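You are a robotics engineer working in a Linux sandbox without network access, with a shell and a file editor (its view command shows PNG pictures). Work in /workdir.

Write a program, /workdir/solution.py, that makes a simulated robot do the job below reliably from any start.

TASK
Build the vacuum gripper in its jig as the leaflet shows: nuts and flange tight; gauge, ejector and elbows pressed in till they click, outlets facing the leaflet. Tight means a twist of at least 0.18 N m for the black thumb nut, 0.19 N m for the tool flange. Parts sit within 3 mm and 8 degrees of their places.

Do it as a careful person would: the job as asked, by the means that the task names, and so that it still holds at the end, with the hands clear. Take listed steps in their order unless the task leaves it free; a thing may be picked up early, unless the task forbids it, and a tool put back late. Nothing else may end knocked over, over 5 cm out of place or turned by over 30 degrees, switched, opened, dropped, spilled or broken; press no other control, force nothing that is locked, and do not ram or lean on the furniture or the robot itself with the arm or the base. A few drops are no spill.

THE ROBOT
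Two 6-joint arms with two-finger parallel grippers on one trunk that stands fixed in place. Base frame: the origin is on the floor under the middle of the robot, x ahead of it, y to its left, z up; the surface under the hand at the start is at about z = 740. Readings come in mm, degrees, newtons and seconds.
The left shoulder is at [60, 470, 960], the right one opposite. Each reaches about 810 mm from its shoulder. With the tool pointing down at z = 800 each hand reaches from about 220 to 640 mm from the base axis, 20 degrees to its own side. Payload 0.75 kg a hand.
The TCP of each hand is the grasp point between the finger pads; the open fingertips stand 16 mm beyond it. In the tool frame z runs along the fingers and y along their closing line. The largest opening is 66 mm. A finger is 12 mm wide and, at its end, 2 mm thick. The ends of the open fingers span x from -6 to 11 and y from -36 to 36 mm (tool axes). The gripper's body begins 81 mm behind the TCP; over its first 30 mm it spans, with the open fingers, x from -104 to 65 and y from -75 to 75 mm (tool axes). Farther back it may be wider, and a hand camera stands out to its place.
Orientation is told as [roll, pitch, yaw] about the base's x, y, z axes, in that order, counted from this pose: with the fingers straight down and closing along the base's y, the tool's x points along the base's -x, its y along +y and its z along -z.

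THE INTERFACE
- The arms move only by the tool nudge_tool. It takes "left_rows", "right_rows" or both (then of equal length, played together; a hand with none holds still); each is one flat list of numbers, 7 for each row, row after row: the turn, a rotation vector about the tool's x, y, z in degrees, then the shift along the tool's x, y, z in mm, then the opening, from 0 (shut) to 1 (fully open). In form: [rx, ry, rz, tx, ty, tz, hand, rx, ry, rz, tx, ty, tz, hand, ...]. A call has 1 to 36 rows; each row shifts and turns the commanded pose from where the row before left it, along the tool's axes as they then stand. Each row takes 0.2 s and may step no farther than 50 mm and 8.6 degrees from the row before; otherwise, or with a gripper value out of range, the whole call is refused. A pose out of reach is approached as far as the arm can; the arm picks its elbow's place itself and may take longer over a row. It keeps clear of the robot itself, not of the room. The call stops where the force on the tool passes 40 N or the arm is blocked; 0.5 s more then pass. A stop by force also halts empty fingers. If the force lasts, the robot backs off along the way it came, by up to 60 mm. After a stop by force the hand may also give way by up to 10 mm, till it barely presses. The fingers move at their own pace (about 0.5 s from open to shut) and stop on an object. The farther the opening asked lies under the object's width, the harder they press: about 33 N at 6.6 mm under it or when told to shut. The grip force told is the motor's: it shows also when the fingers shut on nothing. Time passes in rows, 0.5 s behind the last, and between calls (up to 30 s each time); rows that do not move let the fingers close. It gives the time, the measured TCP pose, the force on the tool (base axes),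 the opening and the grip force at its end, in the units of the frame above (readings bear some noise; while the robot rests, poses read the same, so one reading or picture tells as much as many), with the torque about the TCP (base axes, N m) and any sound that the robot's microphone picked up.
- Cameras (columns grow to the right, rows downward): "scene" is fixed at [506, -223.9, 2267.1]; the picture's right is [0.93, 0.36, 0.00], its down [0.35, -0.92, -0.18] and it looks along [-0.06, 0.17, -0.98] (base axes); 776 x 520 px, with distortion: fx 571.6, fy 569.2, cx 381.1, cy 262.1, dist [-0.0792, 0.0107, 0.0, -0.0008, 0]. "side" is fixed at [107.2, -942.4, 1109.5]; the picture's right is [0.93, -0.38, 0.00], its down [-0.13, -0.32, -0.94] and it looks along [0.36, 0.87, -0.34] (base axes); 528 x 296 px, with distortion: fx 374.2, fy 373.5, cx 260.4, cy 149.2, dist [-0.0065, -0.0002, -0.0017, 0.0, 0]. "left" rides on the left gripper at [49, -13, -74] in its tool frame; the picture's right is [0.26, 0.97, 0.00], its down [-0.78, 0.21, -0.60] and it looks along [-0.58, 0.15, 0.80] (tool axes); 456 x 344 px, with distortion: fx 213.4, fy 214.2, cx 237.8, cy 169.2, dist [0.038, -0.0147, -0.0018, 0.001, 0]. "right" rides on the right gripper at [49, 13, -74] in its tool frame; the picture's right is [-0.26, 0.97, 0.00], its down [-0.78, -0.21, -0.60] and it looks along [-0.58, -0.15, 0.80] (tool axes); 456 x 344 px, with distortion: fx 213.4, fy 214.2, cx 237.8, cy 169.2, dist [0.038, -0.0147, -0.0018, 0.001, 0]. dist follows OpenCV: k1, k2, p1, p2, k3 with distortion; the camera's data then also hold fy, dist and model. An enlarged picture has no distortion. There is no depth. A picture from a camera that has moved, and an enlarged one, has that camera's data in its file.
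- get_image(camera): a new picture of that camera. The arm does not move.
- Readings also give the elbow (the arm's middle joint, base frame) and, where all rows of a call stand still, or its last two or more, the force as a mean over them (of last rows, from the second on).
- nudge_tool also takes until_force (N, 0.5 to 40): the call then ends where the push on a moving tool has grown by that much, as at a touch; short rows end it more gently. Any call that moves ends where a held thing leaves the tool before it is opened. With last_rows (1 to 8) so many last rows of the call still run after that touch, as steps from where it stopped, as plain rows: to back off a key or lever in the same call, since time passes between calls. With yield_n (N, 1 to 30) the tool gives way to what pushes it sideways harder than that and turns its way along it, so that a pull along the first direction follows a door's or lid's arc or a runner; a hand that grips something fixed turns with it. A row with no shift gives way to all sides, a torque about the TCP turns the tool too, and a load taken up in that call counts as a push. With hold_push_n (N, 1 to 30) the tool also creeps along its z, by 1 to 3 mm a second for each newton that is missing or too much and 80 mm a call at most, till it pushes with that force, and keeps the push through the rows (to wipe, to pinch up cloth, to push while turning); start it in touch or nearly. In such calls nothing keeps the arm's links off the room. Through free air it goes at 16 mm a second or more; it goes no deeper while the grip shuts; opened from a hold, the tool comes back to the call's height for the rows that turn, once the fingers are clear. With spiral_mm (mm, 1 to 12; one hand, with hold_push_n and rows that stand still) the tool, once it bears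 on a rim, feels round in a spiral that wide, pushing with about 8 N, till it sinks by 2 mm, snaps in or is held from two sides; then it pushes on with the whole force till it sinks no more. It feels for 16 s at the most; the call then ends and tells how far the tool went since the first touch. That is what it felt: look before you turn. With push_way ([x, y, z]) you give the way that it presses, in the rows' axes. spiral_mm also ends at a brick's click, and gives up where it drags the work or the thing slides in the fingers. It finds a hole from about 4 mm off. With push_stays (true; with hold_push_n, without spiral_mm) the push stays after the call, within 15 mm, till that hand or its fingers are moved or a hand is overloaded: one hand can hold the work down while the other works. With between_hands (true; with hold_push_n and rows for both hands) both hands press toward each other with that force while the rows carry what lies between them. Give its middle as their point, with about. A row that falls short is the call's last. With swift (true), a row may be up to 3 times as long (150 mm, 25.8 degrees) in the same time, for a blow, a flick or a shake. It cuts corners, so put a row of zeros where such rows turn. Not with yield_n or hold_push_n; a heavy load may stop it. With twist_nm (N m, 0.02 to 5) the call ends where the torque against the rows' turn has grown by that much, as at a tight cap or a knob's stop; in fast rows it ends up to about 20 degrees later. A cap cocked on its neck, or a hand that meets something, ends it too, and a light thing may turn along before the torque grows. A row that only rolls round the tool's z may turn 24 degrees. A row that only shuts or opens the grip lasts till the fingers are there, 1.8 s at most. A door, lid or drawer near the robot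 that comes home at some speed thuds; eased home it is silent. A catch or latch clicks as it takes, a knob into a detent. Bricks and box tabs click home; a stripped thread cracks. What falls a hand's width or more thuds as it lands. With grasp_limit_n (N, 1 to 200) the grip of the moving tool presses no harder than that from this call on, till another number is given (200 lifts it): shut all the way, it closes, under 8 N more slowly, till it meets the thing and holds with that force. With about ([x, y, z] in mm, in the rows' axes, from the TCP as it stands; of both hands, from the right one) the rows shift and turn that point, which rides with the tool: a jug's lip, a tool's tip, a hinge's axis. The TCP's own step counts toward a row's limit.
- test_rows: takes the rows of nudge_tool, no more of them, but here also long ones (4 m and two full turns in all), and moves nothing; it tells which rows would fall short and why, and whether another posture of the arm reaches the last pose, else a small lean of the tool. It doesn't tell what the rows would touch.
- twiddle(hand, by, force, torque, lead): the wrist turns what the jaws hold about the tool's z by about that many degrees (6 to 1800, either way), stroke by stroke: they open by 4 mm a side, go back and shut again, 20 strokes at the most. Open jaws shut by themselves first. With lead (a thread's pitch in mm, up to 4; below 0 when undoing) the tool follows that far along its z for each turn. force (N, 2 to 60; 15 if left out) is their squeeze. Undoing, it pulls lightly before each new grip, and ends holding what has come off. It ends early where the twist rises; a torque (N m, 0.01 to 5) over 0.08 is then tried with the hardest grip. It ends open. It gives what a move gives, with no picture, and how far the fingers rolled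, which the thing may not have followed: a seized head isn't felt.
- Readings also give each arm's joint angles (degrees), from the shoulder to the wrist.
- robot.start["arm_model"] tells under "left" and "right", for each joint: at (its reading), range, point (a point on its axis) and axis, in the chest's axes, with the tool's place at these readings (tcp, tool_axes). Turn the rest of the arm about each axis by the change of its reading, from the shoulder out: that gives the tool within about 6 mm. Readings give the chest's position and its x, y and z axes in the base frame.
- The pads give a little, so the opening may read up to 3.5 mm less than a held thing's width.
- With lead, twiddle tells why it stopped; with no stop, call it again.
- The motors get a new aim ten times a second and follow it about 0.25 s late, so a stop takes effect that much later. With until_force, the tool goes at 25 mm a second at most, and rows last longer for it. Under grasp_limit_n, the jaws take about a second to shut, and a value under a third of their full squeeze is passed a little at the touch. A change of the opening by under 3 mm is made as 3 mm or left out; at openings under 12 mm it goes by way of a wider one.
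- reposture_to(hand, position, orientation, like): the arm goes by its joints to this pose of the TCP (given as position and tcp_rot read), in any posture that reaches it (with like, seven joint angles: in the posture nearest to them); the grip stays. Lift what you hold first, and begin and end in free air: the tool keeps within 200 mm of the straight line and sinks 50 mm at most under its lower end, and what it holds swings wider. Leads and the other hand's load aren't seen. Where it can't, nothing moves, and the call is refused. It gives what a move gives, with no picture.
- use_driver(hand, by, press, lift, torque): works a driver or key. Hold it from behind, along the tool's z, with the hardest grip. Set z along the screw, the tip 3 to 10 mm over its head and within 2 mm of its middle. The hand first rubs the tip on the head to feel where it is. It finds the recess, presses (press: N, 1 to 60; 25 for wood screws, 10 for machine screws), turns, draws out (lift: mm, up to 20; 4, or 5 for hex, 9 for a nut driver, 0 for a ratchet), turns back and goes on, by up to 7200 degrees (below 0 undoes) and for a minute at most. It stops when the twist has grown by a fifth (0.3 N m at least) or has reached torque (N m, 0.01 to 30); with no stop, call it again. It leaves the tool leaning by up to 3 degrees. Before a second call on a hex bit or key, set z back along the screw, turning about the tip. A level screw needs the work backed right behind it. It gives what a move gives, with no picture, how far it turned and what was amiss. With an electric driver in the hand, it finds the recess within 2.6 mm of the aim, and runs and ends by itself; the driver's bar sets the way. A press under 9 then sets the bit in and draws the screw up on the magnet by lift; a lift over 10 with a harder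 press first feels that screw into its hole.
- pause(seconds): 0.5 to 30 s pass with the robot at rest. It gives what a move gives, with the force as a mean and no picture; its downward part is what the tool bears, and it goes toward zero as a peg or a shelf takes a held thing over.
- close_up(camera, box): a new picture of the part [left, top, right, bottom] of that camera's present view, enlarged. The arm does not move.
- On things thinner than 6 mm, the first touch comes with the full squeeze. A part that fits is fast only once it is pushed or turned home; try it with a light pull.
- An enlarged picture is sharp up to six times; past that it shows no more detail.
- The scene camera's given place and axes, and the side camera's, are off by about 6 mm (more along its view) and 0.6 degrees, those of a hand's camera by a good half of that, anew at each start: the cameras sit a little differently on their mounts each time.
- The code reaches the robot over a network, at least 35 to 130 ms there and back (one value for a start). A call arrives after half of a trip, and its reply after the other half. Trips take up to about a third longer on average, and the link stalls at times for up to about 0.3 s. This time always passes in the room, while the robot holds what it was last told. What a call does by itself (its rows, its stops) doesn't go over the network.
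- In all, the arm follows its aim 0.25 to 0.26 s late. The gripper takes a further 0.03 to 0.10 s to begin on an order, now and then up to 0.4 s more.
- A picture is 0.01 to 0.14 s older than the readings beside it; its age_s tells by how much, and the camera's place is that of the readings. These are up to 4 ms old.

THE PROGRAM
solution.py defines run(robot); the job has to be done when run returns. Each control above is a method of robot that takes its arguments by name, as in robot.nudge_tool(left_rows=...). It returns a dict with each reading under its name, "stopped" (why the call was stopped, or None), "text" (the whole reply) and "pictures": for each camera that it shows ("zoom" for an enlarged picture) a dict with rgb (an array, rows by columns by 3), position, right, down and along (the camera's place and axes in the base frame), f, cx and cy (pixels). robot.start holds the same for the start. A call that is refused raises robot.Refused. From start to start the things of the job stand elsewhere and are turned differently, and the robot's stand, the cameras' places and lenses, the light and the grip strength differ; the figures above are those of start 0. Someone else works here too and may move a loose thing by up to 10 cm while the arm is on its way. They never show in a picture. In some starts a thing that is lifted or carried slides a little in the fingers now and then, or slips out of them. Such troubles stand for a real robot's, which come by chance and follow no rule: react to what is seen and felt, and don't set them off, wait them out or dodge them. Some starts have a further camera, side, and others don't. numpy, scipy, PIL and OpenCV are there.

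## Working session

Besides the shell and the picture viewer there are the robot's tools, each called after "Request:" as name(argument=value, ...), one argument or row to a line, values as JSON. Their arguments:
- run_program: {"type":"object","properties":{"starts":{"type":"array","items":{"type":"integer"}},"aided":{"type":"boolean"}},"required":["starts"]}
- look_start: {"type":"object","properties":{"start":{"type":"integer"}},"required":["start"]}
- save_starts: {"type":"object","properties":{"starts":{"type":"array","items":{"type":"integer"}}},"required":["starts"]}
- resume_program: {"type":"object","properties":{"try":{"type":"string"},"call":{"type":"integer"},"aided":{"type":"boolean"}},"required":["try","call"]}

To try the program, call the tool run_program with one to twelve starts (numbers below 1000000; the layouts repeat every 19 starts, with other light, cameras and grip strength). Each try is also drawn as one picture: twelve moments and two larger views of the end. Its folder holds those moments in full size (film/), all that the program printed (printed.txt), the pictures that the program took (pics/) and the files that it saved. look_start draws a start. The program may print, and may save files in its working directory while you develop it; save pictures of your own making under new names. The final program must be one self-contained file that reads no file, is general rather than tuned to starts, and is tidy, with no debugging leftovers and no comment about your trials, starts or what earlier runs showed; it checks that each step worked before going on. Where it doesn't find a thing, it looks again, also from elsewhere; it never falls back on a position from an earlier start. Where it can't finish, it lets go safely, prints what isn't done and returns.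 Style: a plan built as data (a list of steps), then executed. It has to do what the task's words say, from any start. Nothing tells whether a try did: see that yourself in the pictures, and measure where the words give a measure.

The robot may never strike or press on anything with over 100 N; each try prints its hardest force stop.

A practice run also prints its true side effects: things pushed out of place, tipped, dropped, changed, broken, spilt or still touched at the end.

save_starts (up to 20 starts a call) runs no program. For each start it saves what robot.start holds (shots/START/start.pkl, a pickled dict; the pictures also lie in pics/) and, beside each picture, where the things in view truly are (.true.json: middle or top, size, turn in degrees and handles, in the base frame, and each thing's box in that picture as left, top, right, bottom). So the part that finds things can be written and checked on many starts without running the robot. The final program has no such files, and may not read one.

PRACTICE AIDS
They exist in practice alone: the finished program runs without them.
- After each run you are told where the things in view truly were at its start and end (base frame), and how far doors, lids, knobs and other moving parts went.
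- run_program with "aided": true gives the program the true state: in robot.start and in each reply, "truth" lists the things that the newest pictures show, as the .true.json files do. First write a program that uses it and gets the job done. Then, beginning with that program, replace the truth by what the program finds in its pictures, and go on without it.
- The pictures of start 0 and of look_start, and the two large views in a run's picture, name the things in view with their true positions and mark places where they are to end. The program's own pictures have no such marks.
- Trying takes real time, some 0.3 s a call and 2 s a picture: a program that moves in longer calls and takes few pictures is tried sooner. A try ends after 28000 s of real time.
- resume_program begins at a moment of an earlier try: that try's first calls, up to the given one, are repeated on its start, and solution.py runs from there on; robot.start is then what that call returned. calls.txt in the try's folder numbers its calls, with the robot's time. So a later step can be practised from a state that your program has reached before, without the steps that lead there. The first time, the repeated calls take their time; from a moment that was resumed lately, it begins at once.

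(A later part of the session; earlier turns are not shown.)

```bash
cd /workdir; cat src/f_planner.py src/g_cell.py
```

```text
# ---------------------------------------------------------------------------- grasps and regrasps

@dataclass(eq=False)
class Grasp:
    """The hand's pose in a part's frame, the part's width between the fingers and a cost for a poor hold."""
    hand: np.ndarray
    width: float
    cost: float = 0.0

    def opening(self, spare):
        return min(self.width + spare, OPEN)


def fan(centre, way, width, depth, leans, cost=0.0, rolls=(0,), frame=np.eye(4)):
    """Grasps from above that lean about a closing line, level or rolled, and whose fingertips pass the centre by depth."""
    lines = frame @ shift(*centre) @ turn('z', way) @ turn('x', rolls)
    return [Grasp(line @ turn('y', lean) @ DOWN @ shift(*[0, 0, depth] - TIP), width, cost) for line in lines for lean in leans]


def both_ways(centre, way, *rest):
    return fan(centre, way, *rest) + fan(centre, way + 180, *rest)


def from_the_sides(x, z, way, width, depth, cost, rolls=(0,)):
    """Grasps of a fitting that lies on either side."""
    return [grasp for side in (-1, 1)
            for grasp in both_ways((x, side * z, 0), way, width, depth, LEANS[:9], cost, rolls, turn('x', side * 90))]


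def across_the_bar(y, cost):
    """Grasps across the bar: square on, or askew to reach farther or keep off a neighbour."""
    leans = LEANS[:7] + (-40, 40)
    return both_ways((0, y, 10), 90, 40, 3, leans, cost) + both_ways((0, y, 12.5), 90, 42, 3, leans, cost + 0.7, (-12, 12))


LEANS = (0, -12, 12, -22, 22, -33, 33, -45, 45, -56, 56)
SIDEWAYS = [side * lean for lean in (32, 40, 48, 56, 70, 80, 90, 100, 112, 124, 135) for side in (-1, 1)]
LYING = (-90, -70, 70, 90)
UPENDING = LYING + (-135, -124, 124, 135, -160, 160, 180)
GRASPS = {
    'plunger': [grasp for way in range(0, 90, 15) for grasp in fan((0, 0, 72), way, 10, 3, LEANS)]
               + fan((0, 0, 50), 0, 10, 3, LYING + (-105, 105)),
    'spring': fan((0, 0, 18), 0, 20.6, 3, LEANS + LYING),
    'nut': (fan((-2, 0, 8.5), 0, 27.5, 2, LEANS[:1]) + fan((0, 0, 9), 0, 27.5, 2, LEANS[1:])
            + fan((0, 0, 8), 0, 27.5, 1, LYING) + fan((0, 0, 6), 0, 27.5, 1, (-129, 129, 180))),
    'flange': fan((-2, 0, 45), 0, 50, 3, LEANS[:1]) + fan((0, 0, 46), 0, 50, 3, LEANS[1:]) + fan((0, 0, 26), 0, 26, 3, UPENDING),
    'gauge': fan((0, 0, 36), 0, 40, 3, LEANS + UPENDING),
    'ejector': (both_ways((0, 0, 28), 0, 20, 4, LEANS + UPENDING) + both_ways((11, 0, 28), 90, 58, 3, SIDEWAYS, 0.3)
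                + from_the_sides(-13, 26, 0, 28, 3, 0.3) + from_the_sides(13, 26, 0, 28, 3, 0.3)
                + from_the_sides(29, 28, 0, 14, 3, 0.8, (0, -15, 15))),
    'elbow': (both_ways((0, 0, 27), 0, 18, 3, LEANS) + both_ways((8.5, 0, 29), 90, 35, 2, SIDEWAYS, 0.3)
              + from_the_sides(17, 29, 0, 15, 3, 0.6, (0, -15, 15)) + from_the_sides(0, 15, 90, 18, 2.5, 0.5, (0, -20, 20))
              + from_the_sides(0, 19, 0, 38, 2, 1.0)),
    'bar': across_the_bar(0, 0.0) + across_the_bar(-18, 1.0) + across_the_bar(18, 1.0),
}


def feasible(kind, grasps):
    """The grasps in which the open gripper is clear of the part itself."""
    part = Thing(kind, SHAPES[kind], np.eye(4))
    return [grasp for grasp in grasps if clearance(*Arm.balls([grasp.hand], grasp.opening(7)), [part]) > 1]


GRASPS = {kind: feasible(kind, grasps) for kind, grasps in GRASPS.items()}
END_GRASPS = feasible('bar', [grasp for y in (-160, -112, -67, 67, 112, 160) for grasp in across_the_bar(y, 0.0)])
HOVER, HOP_COST = 55.0, 2.5


@dataclass
class Hop:
    """One carry: an arm takes the part, as it is at start, by a grasp and sets it down at end."""
    arm: Arm
    grasp: Grasp
    start: np.ndarray
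    end: np.ndarray
    last: bool


def on_the_bar(T):
    return T[..., 2, 3] > 60


def approach(hand, rise):
    """Poses of the hand on its way down, in along its fingers and up."""
    ways = (0, 0), (0, 12), (0, 30), (0, HOVER), (30, HOVER), (65, HOVER), (15, 0), (45, 0), (rise, 0)
    return np.array([shift(z=up) @ hand @ shift(z=-back) for up, back in ways])


class Stations:
    """The cost of holding a part at each of some places, for each of its like turns, each grasp and each arm.

    Collisions are only looked for where a route would use a hold.
    """

    def __init__(self, kind, places, arms, things, rise=45.0, costs=0.0, grasps=None):
        self.grasps, self.things, self.rise, self.arms = grasps or GRASPS[kind], things, rise, arms
        self.poses = np.array(places)[:, None] @ turn('z', np.arange(FOLDS[kind]) * 360 / FOLDS[kind])
        hands = self.poses[:, :, None] @ np.array([grasp.hand for grasp in self.grasps])
        self.costs = np.full(hands.shape[:3] + (len(arms),), np.inf)
        self.checked = np.zeros(hands.shape[:3], bool)
        slopes = hands[..., 2, :3]
        usable = (slopes[..., 2] < -0.54) & (abs(slopes[..., 1]) < 0.45) & (slopes @ TIP + hands[..., 2, 3] > 3)
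        lean = np.degrees(np.arccos(np.clip(-slopes[..., 2], -1, 1)))
        gaze = np.degrees(np.arccos(np.clip(slopes @ [0.5, 0.0, -0.86], -1, 1)))
        basic = 0.5 * (lean / 45) ** 2 + 6 * slopes[..., 1] ** 2 + (np.maximum(gaze - 55, 0) / 25) ** 2
        basic += np.reshape(costs, (-1, 1, 1)) + [grasp.cost for grasp in self.grasps]
        hands = hands[usable]
        for index, arm in enumerate(arms):
            strains = [strain(arm.joints_for(T)) for T in (hands, hands @ shift(z=-HOVER), shift(z=rise) @ hands)]
            tried = sum((norm(hands[:, :3, 3] - T[:3, 3]) < 40) & ((hands * T)[:, :3, :3].sum((1, 2)) > 2.85) for T in arm.mishaps)
            self.costs[..., index][usable] = basic[usable] + np.max(strains, 0) + tried
        self.least = self.costs.min(1)

    def confirm(self, place, grasp, side):
        """Tells whether the cheapest hold of this sort keeps its cost; gives the part's pose for it as well."""
        like = self.costs[place, :, grasp, side].argmin()
        entry, T = (place, like, grasp), self.poses[place, like]
        if self.checked[entry]:
            return True, T
        hands, opening = approach(T @ self.grasps[grasp].hand, self.rise), self.grasps[grasp].opening(7)
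        centres, radii = Arm.balls(hands, opening)
        gap = min(clearance(centres, radii, self.things, 14.0), 3 * (centres[:, 2] - radii).min())
        gaps = np.array([min(gap, 4 + arm.body_room(arm.joints_for(hands), opening)) for arm in self.arms])
        extra = np.where(gaps < 1.5, np.inf, 3 * (1 - gaps / 14) ** 3)
        self.checked[entry], self.costs[entry] = True, self.costs[entry] + extra
        self.least[place] = self.costs[place].min(0)
        return extra[side] == 0, T


def cheapest_route(start, goal, relays, aside):
    """The cheapest list of (stations, place, grasp, arm), two for each carry, with its cost."""
    holding = start.least[0]
    trail = [(holding, None)]
    for hop in range(5 if relays else 0):
        arriving = (relays.least + holding).reshape(len(relays.least), -1)
        arriving[on_the_bar(relays.poses[:, 0]) & aside & (hop == 0)] = np.inf
        leaving = relays.least + arriving.min(1)[:, None, None] + HOP_COST
        holding = leaving.min(0)
        trail.append((holding, (leaving.argmin(0), arriving.argmin(1))))
    totals = np.array([goal.least + holding for holding, _ in trail])
    totals[:int(aside)] = np.inf
    hops, place, *hold = np.unravel_index(totals.argmin(), totals.shape)
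    route = [(goal, place, *hold)]
    for _, (places, holds) in trail[hops:0:-1]:
        place = places[tuple(hold)]
        route.append((relays, place, *hold))
        hold = np.unravel_index(holds[place], holding.shape)
        route.append((relays, place, *hold))
    return [(start, 0, *hold)] + route[::-1], totals.min()


def find_route(start, goal, relays=None, aside=False):
    """The cheapest route that is free of collisions, as a list of hops, with its cost. If aside, it first goes to the bench."""
    while True:
        route, cost = cheapest_route(start, goal, relays, aside)
        if cost == np.inf:
            return [], cost
        results = [stations.confirm(*hold) for stations, *hold in route]
        if all(kept for kept, _ in results):
            return [Hop(start.arms[route[k][3]], start.grasps[route[k][2]], results[k][1], results[k + 1][1], k + 2 == len(route))
                    for k in range(0, len(route), 2)], cost


def cheapest_place(stations, side):
    """The best pose on the bench, if any, for a part that an arm holds in the stations' only grasp."""
    while stations:
        costs = np.where(on_the_bar(stations.poses[:, 0]), np.inf, stations.least[:, 0, side])
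        if costs.min() == np.inf:
            break
        kept, T = stations.confirm(costs.argmin(), 0, side)
        if kept:
            return T
    return None

# ---------------------------------------------------------------------------- the plan

@dataclass(frozen=True)
class Step:
    """What to do with which kind of part, and where along the jig."""
    action: str
    kind: str = ''
    y: float = 0.0

    def __str__(self):
        return f'{self.action} the {self.kind} at {self.y:+.0f} mm' if self.kind else self.action.replace('_', ' ')


@dataclass(frozen=True)
class Seat:
    """The height of a part's place, how far over that the part enters it and sits loosely, and how far it is let fall."""
    height: float
    entry: float
    loose: float = 0.0
    fall: float = 0.0


SEATS = {'plunger': Seat(8, 27), 'spring': Seat(36, 69, 0, 15), 'bar': Seat(68, 37), 'nut': Seat(88, 17, 9),
         'flange': Seat(76, 12, 5), 'gauge': Seat(76, 12, 1), 'ejector': Seat(76, 12, 1), 'elbow': Seat(76, 12, 1)}
PITCH = {'nut': 1.5, 'flange': 1.25}
INNER_FIRST = (-45, 45, -135, 135)
PLAN = [
    Step('look_round'), Step('make_room'),
    *(Step('place', 'plunger', y) for y in INNER_FIRST),
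    *(Step('place', 'spring', y) for y in INNER_FIRST),
    Step('place', 'bar'),
    *(Step(action, 'nut', y) for y in INNER_FIRST for action in ('place', 'tighten')),
    Step('place', 'flange'), Step('tighten', 'flange'),
    *(Step(action, kind, y) for kind, y in (('gauge', 90), ('ejector', -90), ('elbow', 177), ('elbow', -177))
      for action in ('place', 'press')),
    Step('stand_back'),
]
PLACINGS = [step for step in PLAN if step.action == 'place']


# ---------------------------------------------------------------------------- knowing the bench

# But for a stem or a collar, these parts look the same upside down.
FLIPS = {kind: shift(z=z) @ turn('x', 180) @ shift(z=-z) for kind, z in (('ejector', 26), ('nut', 8))}


def coincide(kind, A, B, height=4.5):
    """Whether two poses of a part are the same, as far as the cameras can tell."""
    off = to_twist(inverse(A) @ B)
    return norm(off[:2]) < 4 and abs(off[2]) < height and norm(np.r_[off[3:5], wrap(off[5], 360 / FOLDS[kind])]) < 9


class Cell:
    """The two arms and what is known about the things on the bench."""

    def __init__(self, robot):
        self.robot = robot
        self.arms = [Arm(robot, 'left'), Arm(robot, 'right')]
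        self.jig, self.bench, self.near_edge = None, None, AREA[0][0]
        self.things, self.placed = [], {}

    def besides(self, *things):
        return [thing for thing in self.things if thing not in things]

    def loose(self, *kinds):
        return [thing for thing in self.besides(*self.placed.values()) if thing.kind in (kinds or COUNTS)]

    def goal(self, step):
        return self.jig.T @ shift(0, step.y, SEATS[step.kind].height)

    def foreseen(self, steps):
        """The parts of these steps, in their places."""
        return [self.placed.get(step) or Thing(step.kind, SHAPES[step.kind], self.goal(step)) for step in steps]

    def use(self, arm):
        """Gets this arm ready and the others out of the way."""
        for other in self.arms:
            if other is not arm:
                other.park()
        if arm:
            arm.wake()

    def in_the_work(self, part):
        """Whether a part stands in a nest, on a rod or in a port."""
        x, y, z = carry(inverse(self.jig.T), part.T[:3, 3])
        over_place = any(step.kind == part.kind and np.hypot(x, y - step.y) < 8 for step in PLACINGS)
        return on_the_bar(part.T) or (over_place and z > 6 and tilt(part.T) < 15)

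    def survey(self):
        """Maps the bench with the scene camera."""
        self.use(None)
        view = scan(self.robot)
        survey = Survey(view)
        self.jig = self.jig or find_large(view, 'jig', (-3, 0, 3), [])[0]
        kept = [*self.placed.values(), *filter(self.in_the_work, self.loose())]
        for thing in (self.jig, *kept):
            survey.accept(thing, 7)
        holder = find_large(view, 'holder', range(-12, 13, 4), survey.things)[0]
        survey.accept(holder, 7)
        wanted = {kind: count - sum(part.kind == kind for part in kept) for kind, count in COUNTS.items()}
        if wanted.pop('bar'):
            survey.accept(find_bar(view, survey.things)[0], 7)
        survey.accept(survey.find_leaflet(), 15)
        self.things, self.bench = survey.things, survey.bench
        self.near_edge = AREA[0][1] - 2 * GRAIN * (np.flatnonzero(self.bench.any(1))[-1] + 3)
        for part in survey.find_parts(wanted):
            self.bed(part, view)

    def bed(self, part, view):
        """Corrects the pose of a part that lies on the jig or the holder, wholly or in part."""
        plates = [thing for thing in self.things if thing.kind in ('jig', 'holder')]
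        for _ in range(2 if gap_between(part, plates, 1.0) < -0.5 else 0):
            part.T = bedded(part, plates)
            part.T = track([view], part, self.besides(part), (2, 2, 0.01, 2, 2, 5)).T

    def search(self, kind):
        """Looks for a part that the scene camera misses with the hand cameras, from several places."""
        for arm, swing in itertools.product(self.arms, (-60, -35, -10, 20)):
            self.use(arm)
            arm.travel(arm.tucked(swing * arm.sign), self.things, OPEN)
            whole = arm.look(self.scenery(arm), [(x, y, 0) for x in AREA[0] for y in AREA[1]])
            view = stitch([blanked(whole, [fingers(arm.hand, arm.width)])])
            survey = Survey(view, self.bench)
            for thing in self.things:
                survey.accept(thing, 9)
            for part in survey.find_parts({kind: 1}):
                self.things.append(part)
                self.bed(part, view)
                return [part]
        raise Trouble(f'no {kind} was found')

    def calibrate(self, arm):
        self.use(arm)
        views = []
        for q in arm.viewpoints(self.jig, self.things, 10):
            arm.travel(q, self.things, OPEN)
            views.append(arm.look(self.scenery(arm)))
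            arm.sight(views[-1], self.jig, self.besides(self.jig))
        arm.sight_fingers(views)

    def scenery(self, arm, *without):
        held = [arm.load.at(arm.hand @ arm.load.T)] if arm.load else []
        return [*self.besides(*without), *held, fingers(arm.hand, arm.width)]

    def measure(self, arm, part, search):
        """Measures a part at rest with the hand camera. It may be propped up on something."""
        margins = np.array([-search, search])[:, None, None] * [1, 1, 0]
        view, others = arm.look(self.scenery(arm), carry(part.T, part.shape.corners) + margins), self.scenery(arm, part)
        yaw, tip = 0.01 if is_round(part) else 8, 0.4 if tilt(part.T) < 3 else 3
        fit = track([view], part, others, (search / 2, search / 2, 0.7, tip, tip, yaw), search=search)
        if part.kind == 'ejector':
            flipped = track([view], part.at(fit.T @ FLIPS['ejector']), others, (2, 2, 0.7, tip, tip, 3))
            fit = flipped if flipped.share > fit.share + 0.1 else fit
        if fit.share < 0.75:
            propped = track([view], part.at(fit.T), others, (5, 5, 4, 10, 10, yaw), reach=4)
            fit = propped if propped.share > fit.share + 0.12 else fit
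        if fit.share < 0.45:
            self.things.remove(part)
            raise Trouble(f'the {part.kind} is not where it was')
        part.T = fit.T

    def inspect(self, arm, grasp):
        """Measures the part in the fingers."""
        if abs(arm.width + 1.4 - grasp.width) > 4.5:
            raise Trouble(f'the {arm.load.kind} is not held as planned')
        part = arm.load.at(arm.hand @ arm.load.T)
        view = arm.look(self.scenery(arm), carry(part.T, part.shape.corners))
        others, frame = [*self.things, fingers(arm.hand, arm.width)], arm.hand @ shift(*TIP)
        usual = 1.2, 0.5, 1.0, 3.0 if part.kind == 'bar' else 1.0, 1.5, 1.0
        fit = track([view], part, others, usual, frame)
        if fit.share < 0.75:
            slid = track([view], part, others, (5, 0.7, 5, 3, 10, 3), frame, search=10, reach=4)
            slid = track([view], part.at(slid.T), others, usual, frame)
            fit = slid if slid.share > fit.share + 0.1 else fit
        if fit.share < 0.35:
            raise Trouble(f'the {part.kind} has moved in the fingers')
        arm.load.T = inverse(arm.hand) @ fit.T

    def locate(self, arm, goal):
        """A place in the jig or on the bar as this arm sees it from here, which takes out what its calibration left."""
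        placed = list(self.placed.values())
        hosts = placed[8:] if len(placed) > 8 else [self.jig, *placed[:4]]
        work = Thing('work', Shape(*(solid.moved(thing.T) for thing in hosts for solid in thing.shape.solids)), np.eye(4))
        view = arm.look(self.scenery(arm))
        fit = track([view], work, self.scenery(arm, *hosts), (2.5, 2.5, 1.5, 0.5, 0.5, 0.5), shift(*goal[:3, 3]), reach=4)
        if fit.count > 40 and fit.share < 0.3:
            raise Trouble('the work does not stand in the jig')
        return fit.T @ goal if fit.share > 0.45 else goal

    def examine(self, arm, part, heights=(0,)):
        """The pose of a part that is thought to be in the work, maybe by these heights higher; None if it is not there."""
        goal = self.locate(arm, part.T)
        guesses = [part.at(shift(z=height) @ goal) for height in heights]
        view = arm.look(self.scenery(arm), np.vstack([carry(guess.T, part.shape.corners) for guess in guesses]))
        others, spread = self.scenery(arm, part), (1, 1, 3, 1.5, 1.5, 0.01 if is_round(part) else 5)
        fits = [track([view], guess, others, spread, guess.T, reach=3) for guess in guesses]
        fit = max(fits, key=lambda fit: fit.share * (1.15 if fit is fits[0] else 1))
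        return part.T @ inverse(goal) @ fit.T if fit.share > 0.45 else None

    def confirm(self, arm, part):
        """Looks whether a part sits where it is thought to; gives how far it is over that."""
        seen = self.examine(arm, part)
        if seen is None or not coincide(part.kind, part.T, seen, 6.0):
            raise Trouble(f'the {part.kind} does not sit in its place')
        return seen[2, 3] - part.T[2, 3]
```

```bash
cd /workdir; cat src/h_routes.py; sed -n 1,230p src/i_builder.py
```

```text
# ---------------------------------------------------------------------------- finding ways for the parts

class Router(Cell):
    """Plans how each part gets to its place."""

    def bench_at(self, step, part):
        """The things, besides the part, that will stand on the bench when its step comes."""
        index = PLACINGS.index(step)
        gone = {earlier.kind for earlier in PLACINGS[:index]} - {step.kind}
        return [thing for thing in self.besides(part, *self.placed.values()) if thing.kind not in gone] + self.foreseen(PLACINGS[:index])

    def lanes(self):
        """The bar, as long as it is loose, slid along its length to either side."""
        return [bar.at(bar.T @ shift(y=y)) for bar in self.loose('bar') for y in (-380, 380)]

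    def relays(self, part, step, things, grasps=None):
        """The places where a part can be set down for a new grip."""
        kind, shape = part.kind, part.shape
        usual = RESTS[kind][:2 if kind in ('ejector', 'elbow') else 1]
        upended = all(abs(part.T[2, :3] @ rest[2, :3] - 1) > 0.15 for rest in usual)
        rests = [(rest, 1.0 if kind in ('flange', 'gauge') else 0.0) for rest in usual]
        if upended and kind != 'bar':
            present = np.argmax([part.T[2, :3] @ rest[2, :3] for rest in RESTS[kind]])
            rests += [(RESTS[kind][k], 2.0) for k in {1, present} if k >= len(usual)]
        if grasps:
            hanging = pose(part.T[:3, :3])
            rests.append((shift(z=-carry(hanging, shape.corners)[:, 2].min()) @ hanging, 4.0))
        obstacles = things + self.foreseen(other for other in PLACINGS if other not in self.placed)
        obstacles += [] if kind == 'bar' else self.lanes()
        reach = np.array([20.0 if kind == 'bar' else norm(carry(usual[0], shape.corners)[:, :2]).max()])
        spots = [np.array([x, y, 0.0]) for x in range(230, 620, 32) for y in range(-450, 451, 45) if x > self.near_edge + 55]
        gaps = [clearance(spot[None] + 6 * UP, reach, obstacles, 70.0) for spot in spots]
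        places = [(shift(*spot) @ turn('z', yaw) @ rest, cost + (1 - gap / 70) ** 2 + norm(spot - self.jig.T[:3, 3]) / 2000)
                  for spot, gap in zip(spots, gaps) if gap > 14 for rest, cost in rests
                  for yaw in range(0, 360 // FOLDS[kind] if abs(rest[2, 2]) > 0.9 else 360, 30)]
        if kind == 'bar':
            places = [(T, cost) for T, cost in places
                      if gap_between(part.at(T), things, 16) > 15 and carry(T, shape.corners)[:, 0].min() > self.near_edge]
        if kind in ('ejector', 'elbow'):
            ports = [self.goal(later) @ shift(z=SEATS[kind].loose) @ turn('z', yaw)
                     for later in PLACINGS[PLACINGS.index(step):] for yaw in range(0, 360, 20)]
            places += [(T, 1.0) for T in ports if gap_between(part.at(T), [thing for thing in things if thing.kind != 'bar'], 7) > 6]
        return Stations(kind, [T for T, _ in places], self.arms, things, 45.0, [cost for _, cost in places], grasps) if places else None

    def route(self, parts, step, around=None, aside=False):
        """The cheapest way for one of these parts to the step's place: its cost, the part and the hops."""
        seat, starts, options = SEATS[step.kind], [], []
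        for part in parts:
            start = Stations(part.kind, [part.T], self.arms, self.besides(part) if around is None else around)
            goal = Stations(part.kind, [shift(z=seat.loose + seat.fall) @ self.goal(step)], self.arms, self.bench_at(step, part),
                            seat.entry + 25 - seat.loose - seat.fall)
            starts.append((part, start, goal))
            hops, cost = find_route(start, goal, aside=aside)
            options.append((cost, part, hops))
        if min(cost for cost, _, _ in options) > HOP_COST + 0.3:
            for part, start, goal in starts:
                relays = self.relays(part, step, list({*self.besides(part), *self.bench_at(step, part)}))
                hops, cost = find_route(start, goal, relays, aside)
                options.append((cost, part, hops))
        return min(options, key=lambda option: option[0])

    def hold_for(self, part):
        """The best way to take hold of a part where it is."""
        holds = Stations(part.kind, [part.T], self.arms, self.besides(part))
        hops = find_route(holds, holds)[0]
        if not hops:
            raise Trouble(f'no hand can get at the {part.kind}')
        return hops[0]

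    def slide(self, bar, step):
        """The cheapest way for the bar that begins with pulls along its length: its cost and these pulls."""
        others, ends = self.besides(bar), []
        for way in (-50, 50):
            along = (bar.at(bar.T @ shift(y=way * k)) for k in range(1, 9))
            ends += itertools.takewhile(lambda end: gap_between(end, others, 10) > 4 and abs(end.T[1, 3]) < 500, along)
        if not ends:
            return np.inf, []
        onward = [self.route([end], step, others)[0] + norm(end.middle - bar.middle) / 400 for end in ends]
        start, relays, goal = (Stations('bar', [end.T for end in places], self.arms, others, 20.0, costs, END_GRASPS)
                               for places, costs in (([bar], 0.0), (ends, 0.0), (ends, onward)))
        hops, cost = find_route(start, goal, relays)
        return cost + HOP_COST, hops

# ---------------------------------------------------------------------------- handling the parts

PROBES = 24
SPOTS = np.array(list(itertools.product(np.arange(-4, 4.1, 0.4), repeat=2)))


def likeliest_spot(catches, closing):
    """How far a hole most likely is from where it was seen, after a part has caught at these offsets from there.

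    The hole is hardly where the part caught, but near to where it caught lower than elsewhere. The part finds
    the hole from farther off across the fingers' closing line, about which it can swing, than along that line.
    """
    odds = (1 + norm(SPOTS) ** 2 / 16) ** -3
    for catch in catches:
        off = carry(turn('z', -heading(closing)), np.c_[SPOTS - catch[:2], np.zeros(len(SPOTS))])
        odds *= 1 - 0.75 * np.exp(-norm(off / (1.1, 2.2, 1)) ** 2)
        if catch[2] < max(other[2] for other in catches) - 0.6:
            odds *= 0.1 + np.exp(-(norm(off) / 2.4) ** 4)
    return SPOTS[odds.argmax()]


class Builder(Router):
    """Carries out the steps of the plan."""

    def __init__(self, robot):
        super().__init__(robot)
        self.attempt = self.awaited = None

    def opening_for(self, hands, grasp, part):
        """The widest opening for a grasp that keeps the fingers clear of everything else."""
        gaps = {spare: clearance(*Arm.balls(hands, grasp.opening(spare)), self.besides(part), 8.0) for spare in (14, 10, 7)}
        return grasp.opening(max(gaps, key=lambda spare: min(gaps[spare], spare / 2)))

    def reach_for(self, part, hop, search):
        """Brings the open hand over a part and measures that."""
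        arm, grasp, part.T = hop.arm, hop.grasp, hop.start
        goal = part.T @ grasp.hand
        self.use(arm)
        self.attempt = arm, goal
        opening = self.opening_for(approach(goal, 45), grasp, part)
        arm.travel(arm.joints_for(goal @ shift(z=-HOVER)), self.things, opening)
        self.measure(arm, part, search)

    def take(self, part, arm, grasp):
        """Shuts the fingers on a part that has just been measured."""
        goal = part.T @ grasp.hand
        depth = carry(part.T, part.shape.corners)[:, 2].max() - carry(goal, TIP)[2]
        over = shift(z=np.clip(depth + 4, 8, 22)) @ goal
        arm.move(arm.straight(over))
        arm.settle(over, across=1.0, along=3)
        arm.lower(goal, TIP, 3.0)
        arm.settle(goal, across=1.3, along=2.0, angle=2.0, tries=3)
        if norm(arm.miss(goal, TIP)[:3]) > 5:
            raise Trouble(f'the fingers did not get round the {part.kind}')
        arm.grip(0)
        held = inverse(arm.hand) @ part.T
        arm.load = part.at(shift(y=-(held @ grasp.hand)[1, 3]) @ held)
        self.things.remove(part)

    def let_go(self, arm, grasp, T):
        """Opens the fingers and backs off from the held part, which is left at T."""
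        part, arm.load = arm.load.at(T), None
        self.things.append(part)
        arm.relax()
        arm.grip(self.opening_for(approach(arm.hand, 15), grasp, part))
        arm.move(arm.straight(arm.hand @ shift(z=-HOVER)))
        return part

    def bring(self, arm, grasp, goal, height):
        """Carries the held part to that height over its goal and measures it again in the fingers."""
        self.attempt = arm, goal @ inverse(arm.load.T)
        arm.travel(arm.joints_for(shift(z=height + 14) @ goal @ inverse(arm.load.T)), self.things)
        self.inspect(arm, grasp)
        over = shift(z=height) @ goal @ inverse(arm.load.T)
        arm.move(arm.straight(over))
        arm.settle(over, arm.load.T[:3, 3], across=1.2, along=3)

    def set_down(self, arm, grasp, place):
        arm.lower(shift(z=-5) @ place @ inverse(arm.load.T), arm.load.T[:3, 3], 2.0, 5.0)
        self.let_go(arm, grasp, place)

    def insert(self, arm, grasp, place):
        """Lowers the held part till it sits loosely in its place. Where it catches, it eases off and tries round about.

        A nut that slides past the start of its thread is upside down and goes back to the bench.
        """
        kind, seat = arm.load.kind, SEATS[arm.load.kind]
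        self.awaited = arm.load.at(shift(z=-seat.fall) @ place)
        left = min(seat.entry - seat.loose - seat.fall, (arm.hand @ arm.load.T - place)[2, 3])
        beyond, seen, catches = 0.0 if seat.fall else 7.5, self.locate(arm, place), []
        for each in self.arms:
            each.clicked = False
        for _ in range(PROBES):
            spot = likeliest_spot(catches, arm.hand[:, 1])
            hand, point = shift(*spot) @ seen @ inverse(arm.load.T), arm.load.T[:3, 3]
            arm.settle(shift(z=left + 4) @ hand, point, across=0.7, along=2.5)
            height = arm.lower(shift(z=-beyond) @ hand, point, 1.5 if seat.entry < 20 else 2.5) - beyond
            if kind == 'nut' and height < -4.5:
                self.awaited, arm.load.T = None, arm.load.T @ FLIPS[kind]
                return self.put_away(arm)
            if height < 3:
                self.awaited = self.let_go(arm, grasp, self.awaited.T)
                self.confirm(arm, self.awaited)
                self.awaited = None
                return
            catch = (arm.hand @ arm.load.T - seen)[:3, 3]
            catch[:2] = (catch[:2] + spot) / 2
            catches = [other for other in catches if abs(other[2] - catch[2]) < 5] + [catch]
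            left = max(other[2] for other in catches)
            arm.relax()
            arm.move(arm.straight(shift(z=5) @ arm.hand, 6))
            self.inspect(arm, grasp)
        arm.move(arm.straight(shift(z=seat.entry - left) @ arm.hand, 6))
        raise Trouble(f'the {kind} does not go in')

    def transfer(self, part, hop):
        """Takes a part one hop further, unless it lies the other way round than was thought.

        One that has already entered its place is only led further in.
        """
        arm, seat = hop.arm, SEATS[part.kind]
        self.reach_for(part, hop, 16)
        if part.T[:3, 2] @ hop.start[:3, 2] < 0:
            return
        self.take(part, arm, hop.grasp)
        inserting = hop.last or on_the_bar(hop.end)
        if not (inserting and coincide(part.kind, hop.end, hop.start, seat.entry)):
            arm.move(arm.straight(shift(z=40) @ arm.hand))
            self.inspect(arm, hop.grasp)
            self.bring(arm, hop.grasp, hop.end, seat.entry - seat.loose - seat.fall + 9 if inserting else 10)
        (self.insert if inserting else self.set_down)(arm, hop.grasp, hop.end)

    def pull(self, bar, hop):
        """Slides the bar along the bench by one end."""
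        arm = hop.arm
        self.reach_for(bar, hop, 16)
        self.take(bar, arm, hop.grasp)
        way = hop.end @ inverse(hop.start)
        arm.move(arm.straight(shift(z=4) @ arm.hand))
        arm.move(arm.straight(way @ arm.hand))
        self.set_down(arm, hop.grasp, way @ bar.T)

    def move_aside(self, part):
        """Takes a part to a free place from which it gets to its own; tells whether that could be done."""
        step = [step for step in PLACINGS if step.kind == part.kind][-1]
        hops = self.route([part], step, aside=True)[2]
        if hops:
            self.transfer(part, hops[0])
        return bool(hops)

    def put_away(self, arm):
        """Sets the held part down on a free place of the bench, by touch."""
        step = [step for step in PLACINGS if step.kind == arm.load.kind][-1]
        held = Grasp(inverse(arm.load.T), arm.width + 1.4)
        arm.move(arm.straight(shift(z=30) @ arm.hand))
        place = cheapest_place(self.relays(arm.load.at(arm.hand @ arm.load.T), step, self.things, [held]), self.arms.index(arm))
        if place is None:
            place = shift(z=-arm.hand[2, 3]) @ arm.hand @ arm.load.T
        else:
            arm.travel(arm.joints_for(shift(z=30) @ place @ held.hand), self.things)
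        self.set_down(arm, held, place)

    def free_hands(self):
        for arm in self.arms:
            if arm.opening == 0:
                arm.relax()
                if arm.load and arm.width > 3:
                    self.put_away(arm)
                else:
                    arm.load = None
                    arm.grip(min(arm.width + 12, OPEN))

    def look_for(self, part):
        """Looks from close by whether a part has got into the work after all; if so, it is kept as it is seen."""
        self.things = self.besides(part)
        hop = self.hold_for(part)
        self.use(hop.arm)
        hop.arm.travel(hop.arm.joints_for(hop.start @ hop.grasp.hand @ shift(z=-HOVER)), self.things, OPEN)
        seen = self.examine(hop.arm, part, np.arange(0, SEATS[part.kind].entry, 6))
        if seen is not None:
            self.things.append(part.at(seen))

    def recover(self):
        """Frees the hands and finds out anew where things are."""
        attempt, awaited, self.attempt, self.awaited = self.attempt, self.awaited, None, None
        if attempt:
            attempt[0].mishaps.append(attempt[1])
        self.free_hands()
        if awaited:
            self.look_for(awaited)
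        self.survey()

    # ------------------------------------------------------------------------ the actions of the plan

    def look_round(self, _):
        self.survey()
        for arm in self.arms:
            self.calibrate(arm)

    def stand_back(self, _):
        self.free_hands()
        self.use(None)

    def make_room(self, _):
        """Moves away the parts that lie on the jig or would be hard to take once the work stands in it."""
        for part in self.loose():
            step = [step for step in PLACINGS if step.kind == part.kind][-1]
            gap = gap_between(part, [self.jig], 90.0)
            if part.kind in ('plunger', 'bar') or gap >= 90:
                continue
            if gap < 2 or self.route([part], step, self.bench_at(step, part))[0] > self.route([part], step, aside=True)[0] + 0.5:
                self.move_aside(part)

    def place(self, step):
        home, moved = shift(z=SEATS[step.kind].loose) @ self.goal(step), []
        for _ in range(10):
            parts = self.loose(step.kind)
            for part in parts:
                if coincide(step.kind, home, part.T):
                    part.T, self.placed[step] = home, part
                    return
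            parts = parts or self.search(step.kind)
            cost, part, hops = self.route(parts, step)
            sliding, pulls = self.slide(part, step) if step.kind == 'bar' and cost > HOP_COST else (np.inf, [])
            if sliding < cost:
                self.pull(part, pulls[0])
            elif not hops:
                wanted = parts + (self.lanes() if step.kind == 'bar' else [])
                neighbours = [other for other in self.loose() if other not in parts + moved and gap_between(other, wanted, 60.0) < 60]
                neighbours.sort(key=lambda other: gap_between(other, wanted, 60.0))
```

```bash
cd /workdir; sed -n 231,410p src/i_builder.py; cat src/j_run.py
```

```text
                if not any(self.move_aside(other) for other in neighbours if other.kind != 'bar'):
                    raise Trouble(f'no hand can take the {step.kind} to its place')
                moved.append(self.things[-1])
            else:
                self.transfer(part, hops[0])
        raise Trouble(f'the {step.kind} was handed on too often')

    def press(self, step):
        key = Step('place', step.kind, step.y)
        part, goal = self.placed[key], self.goal(step)
        hop = self.hold_for(part)
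        arm, grasp = hop.arm, hop.grasp
        self.reach_for(part, hop, 5)
        self.take(part, arm, grasp)
        try:
            self.inspect(arm, grasp)
            held, point = arm.hand @ arm.load.T, arm.load.T[:3, 3]
            facing = pose((hop.start if is_round(part) else goal)[:3, :3], held[:3, 3])
            arm.settle(facing @ inverse(arm.load.T), point, across=1.5, along=3, angle=1.5, tries=3)
            arm.press(point)
        finally:
            self.placed[key] = self.let_go(arm, grasp, goal)
        if not any(each.clicked for each in self.arms):
            raise Trouble(f'the {step.kind} did not click')
        self.confirm(arm, self.placed[key])

    def stroke(self, arm, grasp, part, most_strain):
        """The yaws, from first to last, of the longest clockwise stroke that an arm can give a part in a grasp."""
        yaws = np.arange(-360, 361, 5.0)
        hands = shift(*part.T[:3, 3]) @ turn('z', yaws) @ grasp.hand
        postures = arm.joints_for(shift(z=8) @ hands)
        good = np.maximum(strain(postures), strain(arm.joints_for(shift(z=-10) @ hands))) < most_strain
        things = [thing for thing in self.things if norm(thing.T[:2, 3] - part.T[:2, 3]) > 10 and thing.kind != 'bar']
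        for k in np.flatnonzero(good):
            good[k] = arm.room(hands[k:k + 1], grasp.opening(12), things, limit=5.0) > 2
        best, first = (0, 0), 0
        for k in range(len(yaws)):
            if not good[k]:
                first = k + 1
            elif k and abs(postures[k] - postures[k - 1]).max() > 25:
                first = k
            best = max(best, (k - first, first))
        return yaws[best[1] + best[0]], yaws[best[1]]

    def way_to_turn(self, part):
        """The best arm and grasp for turning a part, a posture to look at it from and the yaws of the stroke."""
        options = []
        for arm, grasp, most_strain in itertools.product(self.arms, GRASPS[part.kind], (0.45, 1.0)):
            lean = 180 - tilt(grasp.hand)
            first, last = self.stroke(arm, grasp, part, most_strain) if lean < 46 else (0, 0)
            for yaw in sorted(np.arange(last, first, 10), key=lambda yaw: abs(yaw - (first + last) / 2)):
                hover = arm.joints_for(shift(*part.T[:3, 3]) @ turn('z', yaw) @ grasp.hand @ shift(z=-HOVER))
                if strain(hover) < 2 and first - last >= 30:
                    merit = min(first - last, 200) - 2 * lean + 40 * (lean < 1) - 250 * most_strain
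                    options.append((merit, arm, grasp, hover, (first, last)))
                    break
        if not options:
            raise Trouble(f'no hand can turn the {part.kind}')
        return max(options, key=lambda option: option[0])[1:]

    def tighten(self, step):
        part, goal = self.placed[Step('place', step.kind, step.y)], self.goal(step)
        arm, grasp, hover, yaws = self.way_to_turn(part)
        self.use(arm)
        arm.travel(hover, self.things, grasp.opening(12))
        seat = self.locate(arm, goal)
        screwing = Screwing(arm, grasp, seat, part.T[2, 3] - goal[2, 3], PITCH[step.kind])
        try:
            screwing.run(*yaws)
        finally:
            part.T = shift(z=screwing.rise) @ goal
        arm.travel(hover, self.things)
        if self.locate(arm, goal)[2, 3] > seat[2, 3] + 4:
            raise Trouble('the work has risen out of the jig')
        if min(screwing.rise, screwing.rise + self.confirm(arm, part)) > 2.5:
            raise Trouble(f'the {step.kind} is not home')
        part.T = goal


class Screwing:
    """Turns a part, which stands rise over its seat, home and tight, stroke by stroke."""

    def __init__(self, arm, grasp, seat, rise, pitch):
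        self.arm, self.grasp, self.seat, self.pitch = arm, grasp, seat, pitch
        self.centre = carry(inverse(grasp.hand), [0, 0, carry(grasp.hand, TIP)[2]])
        self.upright = grasp.hand[2, 2] < -0.999
        self.pace = 7.5 if self.upright else 5.0
        self.yaw, self.to_go, self.wary_steps = 0.0, 360 * rise / pitch, 0
        self.free_twists, self.gains = [0.12], [0.0]

    @property
    def rise(self):
        return max(self.to_go, 0) * self.pitch / 360

    def hand_at(self, yaw, lift=0.0):
        return shift(*self.seat[:3, 3] + (self.rise + lift) * UP) @ turn('z', yaw) @ self.grasp.hand

    def read_yaw(self, near):
        self.yaw = near + wrap(heading((self.arm.hand @ inverse(self.grasp.hand))[:, 0]) - near)

    def swing(self, end, rows=None, **options):
        """Turns the hand about the part's axis; tells whether it was stopped.

        An upright hand turns by its last joint alone. A leaning one bears down on the part, so as not to lift it.
        """
        arm, start, holding = self.arm, self.yaw, self.arm.opening == 0
        yaws = np.linspace(start, end, int(abs(end - start) / self.pace) + 2)[1:]
        if self.upright:
            stopped = arm.follow([arm.q + [0, 0, 0, 0, 0, start - yaw] for yaw in yaws][:rows], **options)
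        else:
            lift = -arm.miss(self.hand_at(start), self.centre)[2] if holding else 5.0
            path = arm.eased(arm.joints_for(np.array([self.hand_at(yaw, lift) for yaw in yaws])))[:rows]
            stopped = arm.bear_along(path, 4.0, **options) if holding else arm.follow(path)
        self.read_yaw((start + end) / 2)
        self.to_go -= (start - self.yaw) * holding
        return stopped

    def check_grip(self):
        if abs(self.arm.width + 1.4 - self.grasp.width) > 4.5:
            raise Trouble('the fingers do not hold what they are to turn')

    def take_hold(self, yaw):
        self.swing(yaw)
        self.arm.excess = np.zeros(6)
        self.arm.lower(self.hand_at(yaw, 0.5), self.centre, 3.0)
        self.arm.settle(self.hand_at(yaw), self.centre, across=1.0, along=1.7, angle=2.0, tries=10)
        self.arm.grip(0)
        self.check_grip()
        self.read_yaw(yaw)

    def feels_tight(self):
        """Reads the twist's gain over free running, which is mostly the wrist's own friction.

        The part is tight once that is well over what is asked, or has kept somewhat over it.
        """
        gain = self.arm.moment[2] - max(np.median(self.free_twists), 0.11)
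        self.gains.append(gain)
        if gain < 0.11:
            self.free_twists.append(self.arm.moment[2])
        else:
            self.wary_steps = 10
        return np.mean(self.gains[-2:]) > 0.27 or sum(gain > 0.22 for gain in self.gains) > 9

    def turn_on(self, last):
        """Turns the held part on to the last yaw, by small steps near its seat or where it resists; tells whether it got tight."""
        for _ in range(120):
            if self.yaw < last + 4:
                break
            if self.to_go > 80 and self.wary_steps <= 0:
                stopped = self.swing(max(last, self.yaw - self.to_go + 60), ROWS_AT_ONCE, twist_nm=0.12)
            else:
                stopped = self.swing(self.yaw - (3 if self.gains[-1] > 0.11 else 4.5))
            self.wary_steps = 3 if stopped else self.wary_steps - 1
            self.check_grip()
            if not stopped and self.feels_tight():
                return True
        return False

    def run(self, first, last):
        arm = self.arm
        self.read_yaw((first + last) / 2)
        arm.move(arm.straight(self.hand_at(self.yaw, 12)))
        arm.settle(self.hand_at(self.yaw, 9), self.centre, across=1.5, along=3)
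        for _ in range(int((self.to_go + 900) / (first - last)) + 2):
            self.take_hold(first)
            tight = self.turn_on(last)
            if tight or not self.upright:
                arm.relax()
            arm.grip(self.grasp.opening(12))
            if tight:
                return arm.move(arm.straight(arm.hand @ shift(z=-30)))
        raise Trouble('it does not get tight')
# ---------------------------------------------------------------------------- the job

TRIES = 8


def perform(builder, step):
    """Carries out a step; after trouble it frees the hands, looks again and tries anew. Tells whether it got done."""
    for attempt in range(TRIES):
        try:
            if attempt:
                builder.recover()
            getattr(builder, step.action)(step)
            return True
        except (Trouble, builder.robot.Refused, ValueError, LookupError, cv2.error) as trouble:
            print(f'{step}: {trouble}')
    return False


def work(builder, steps):
    for index, step in enumerate(steps):
        if not perform(builder, step):
            print('Not done:', '; '.join(str(step) for step in steps[index:] if step.kind))
            perform(builder, Step('stand_back'))
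            return
    print('The vacuum gripper is built.')


def run(robot):
    work(Builder(robot), PLAN)
```

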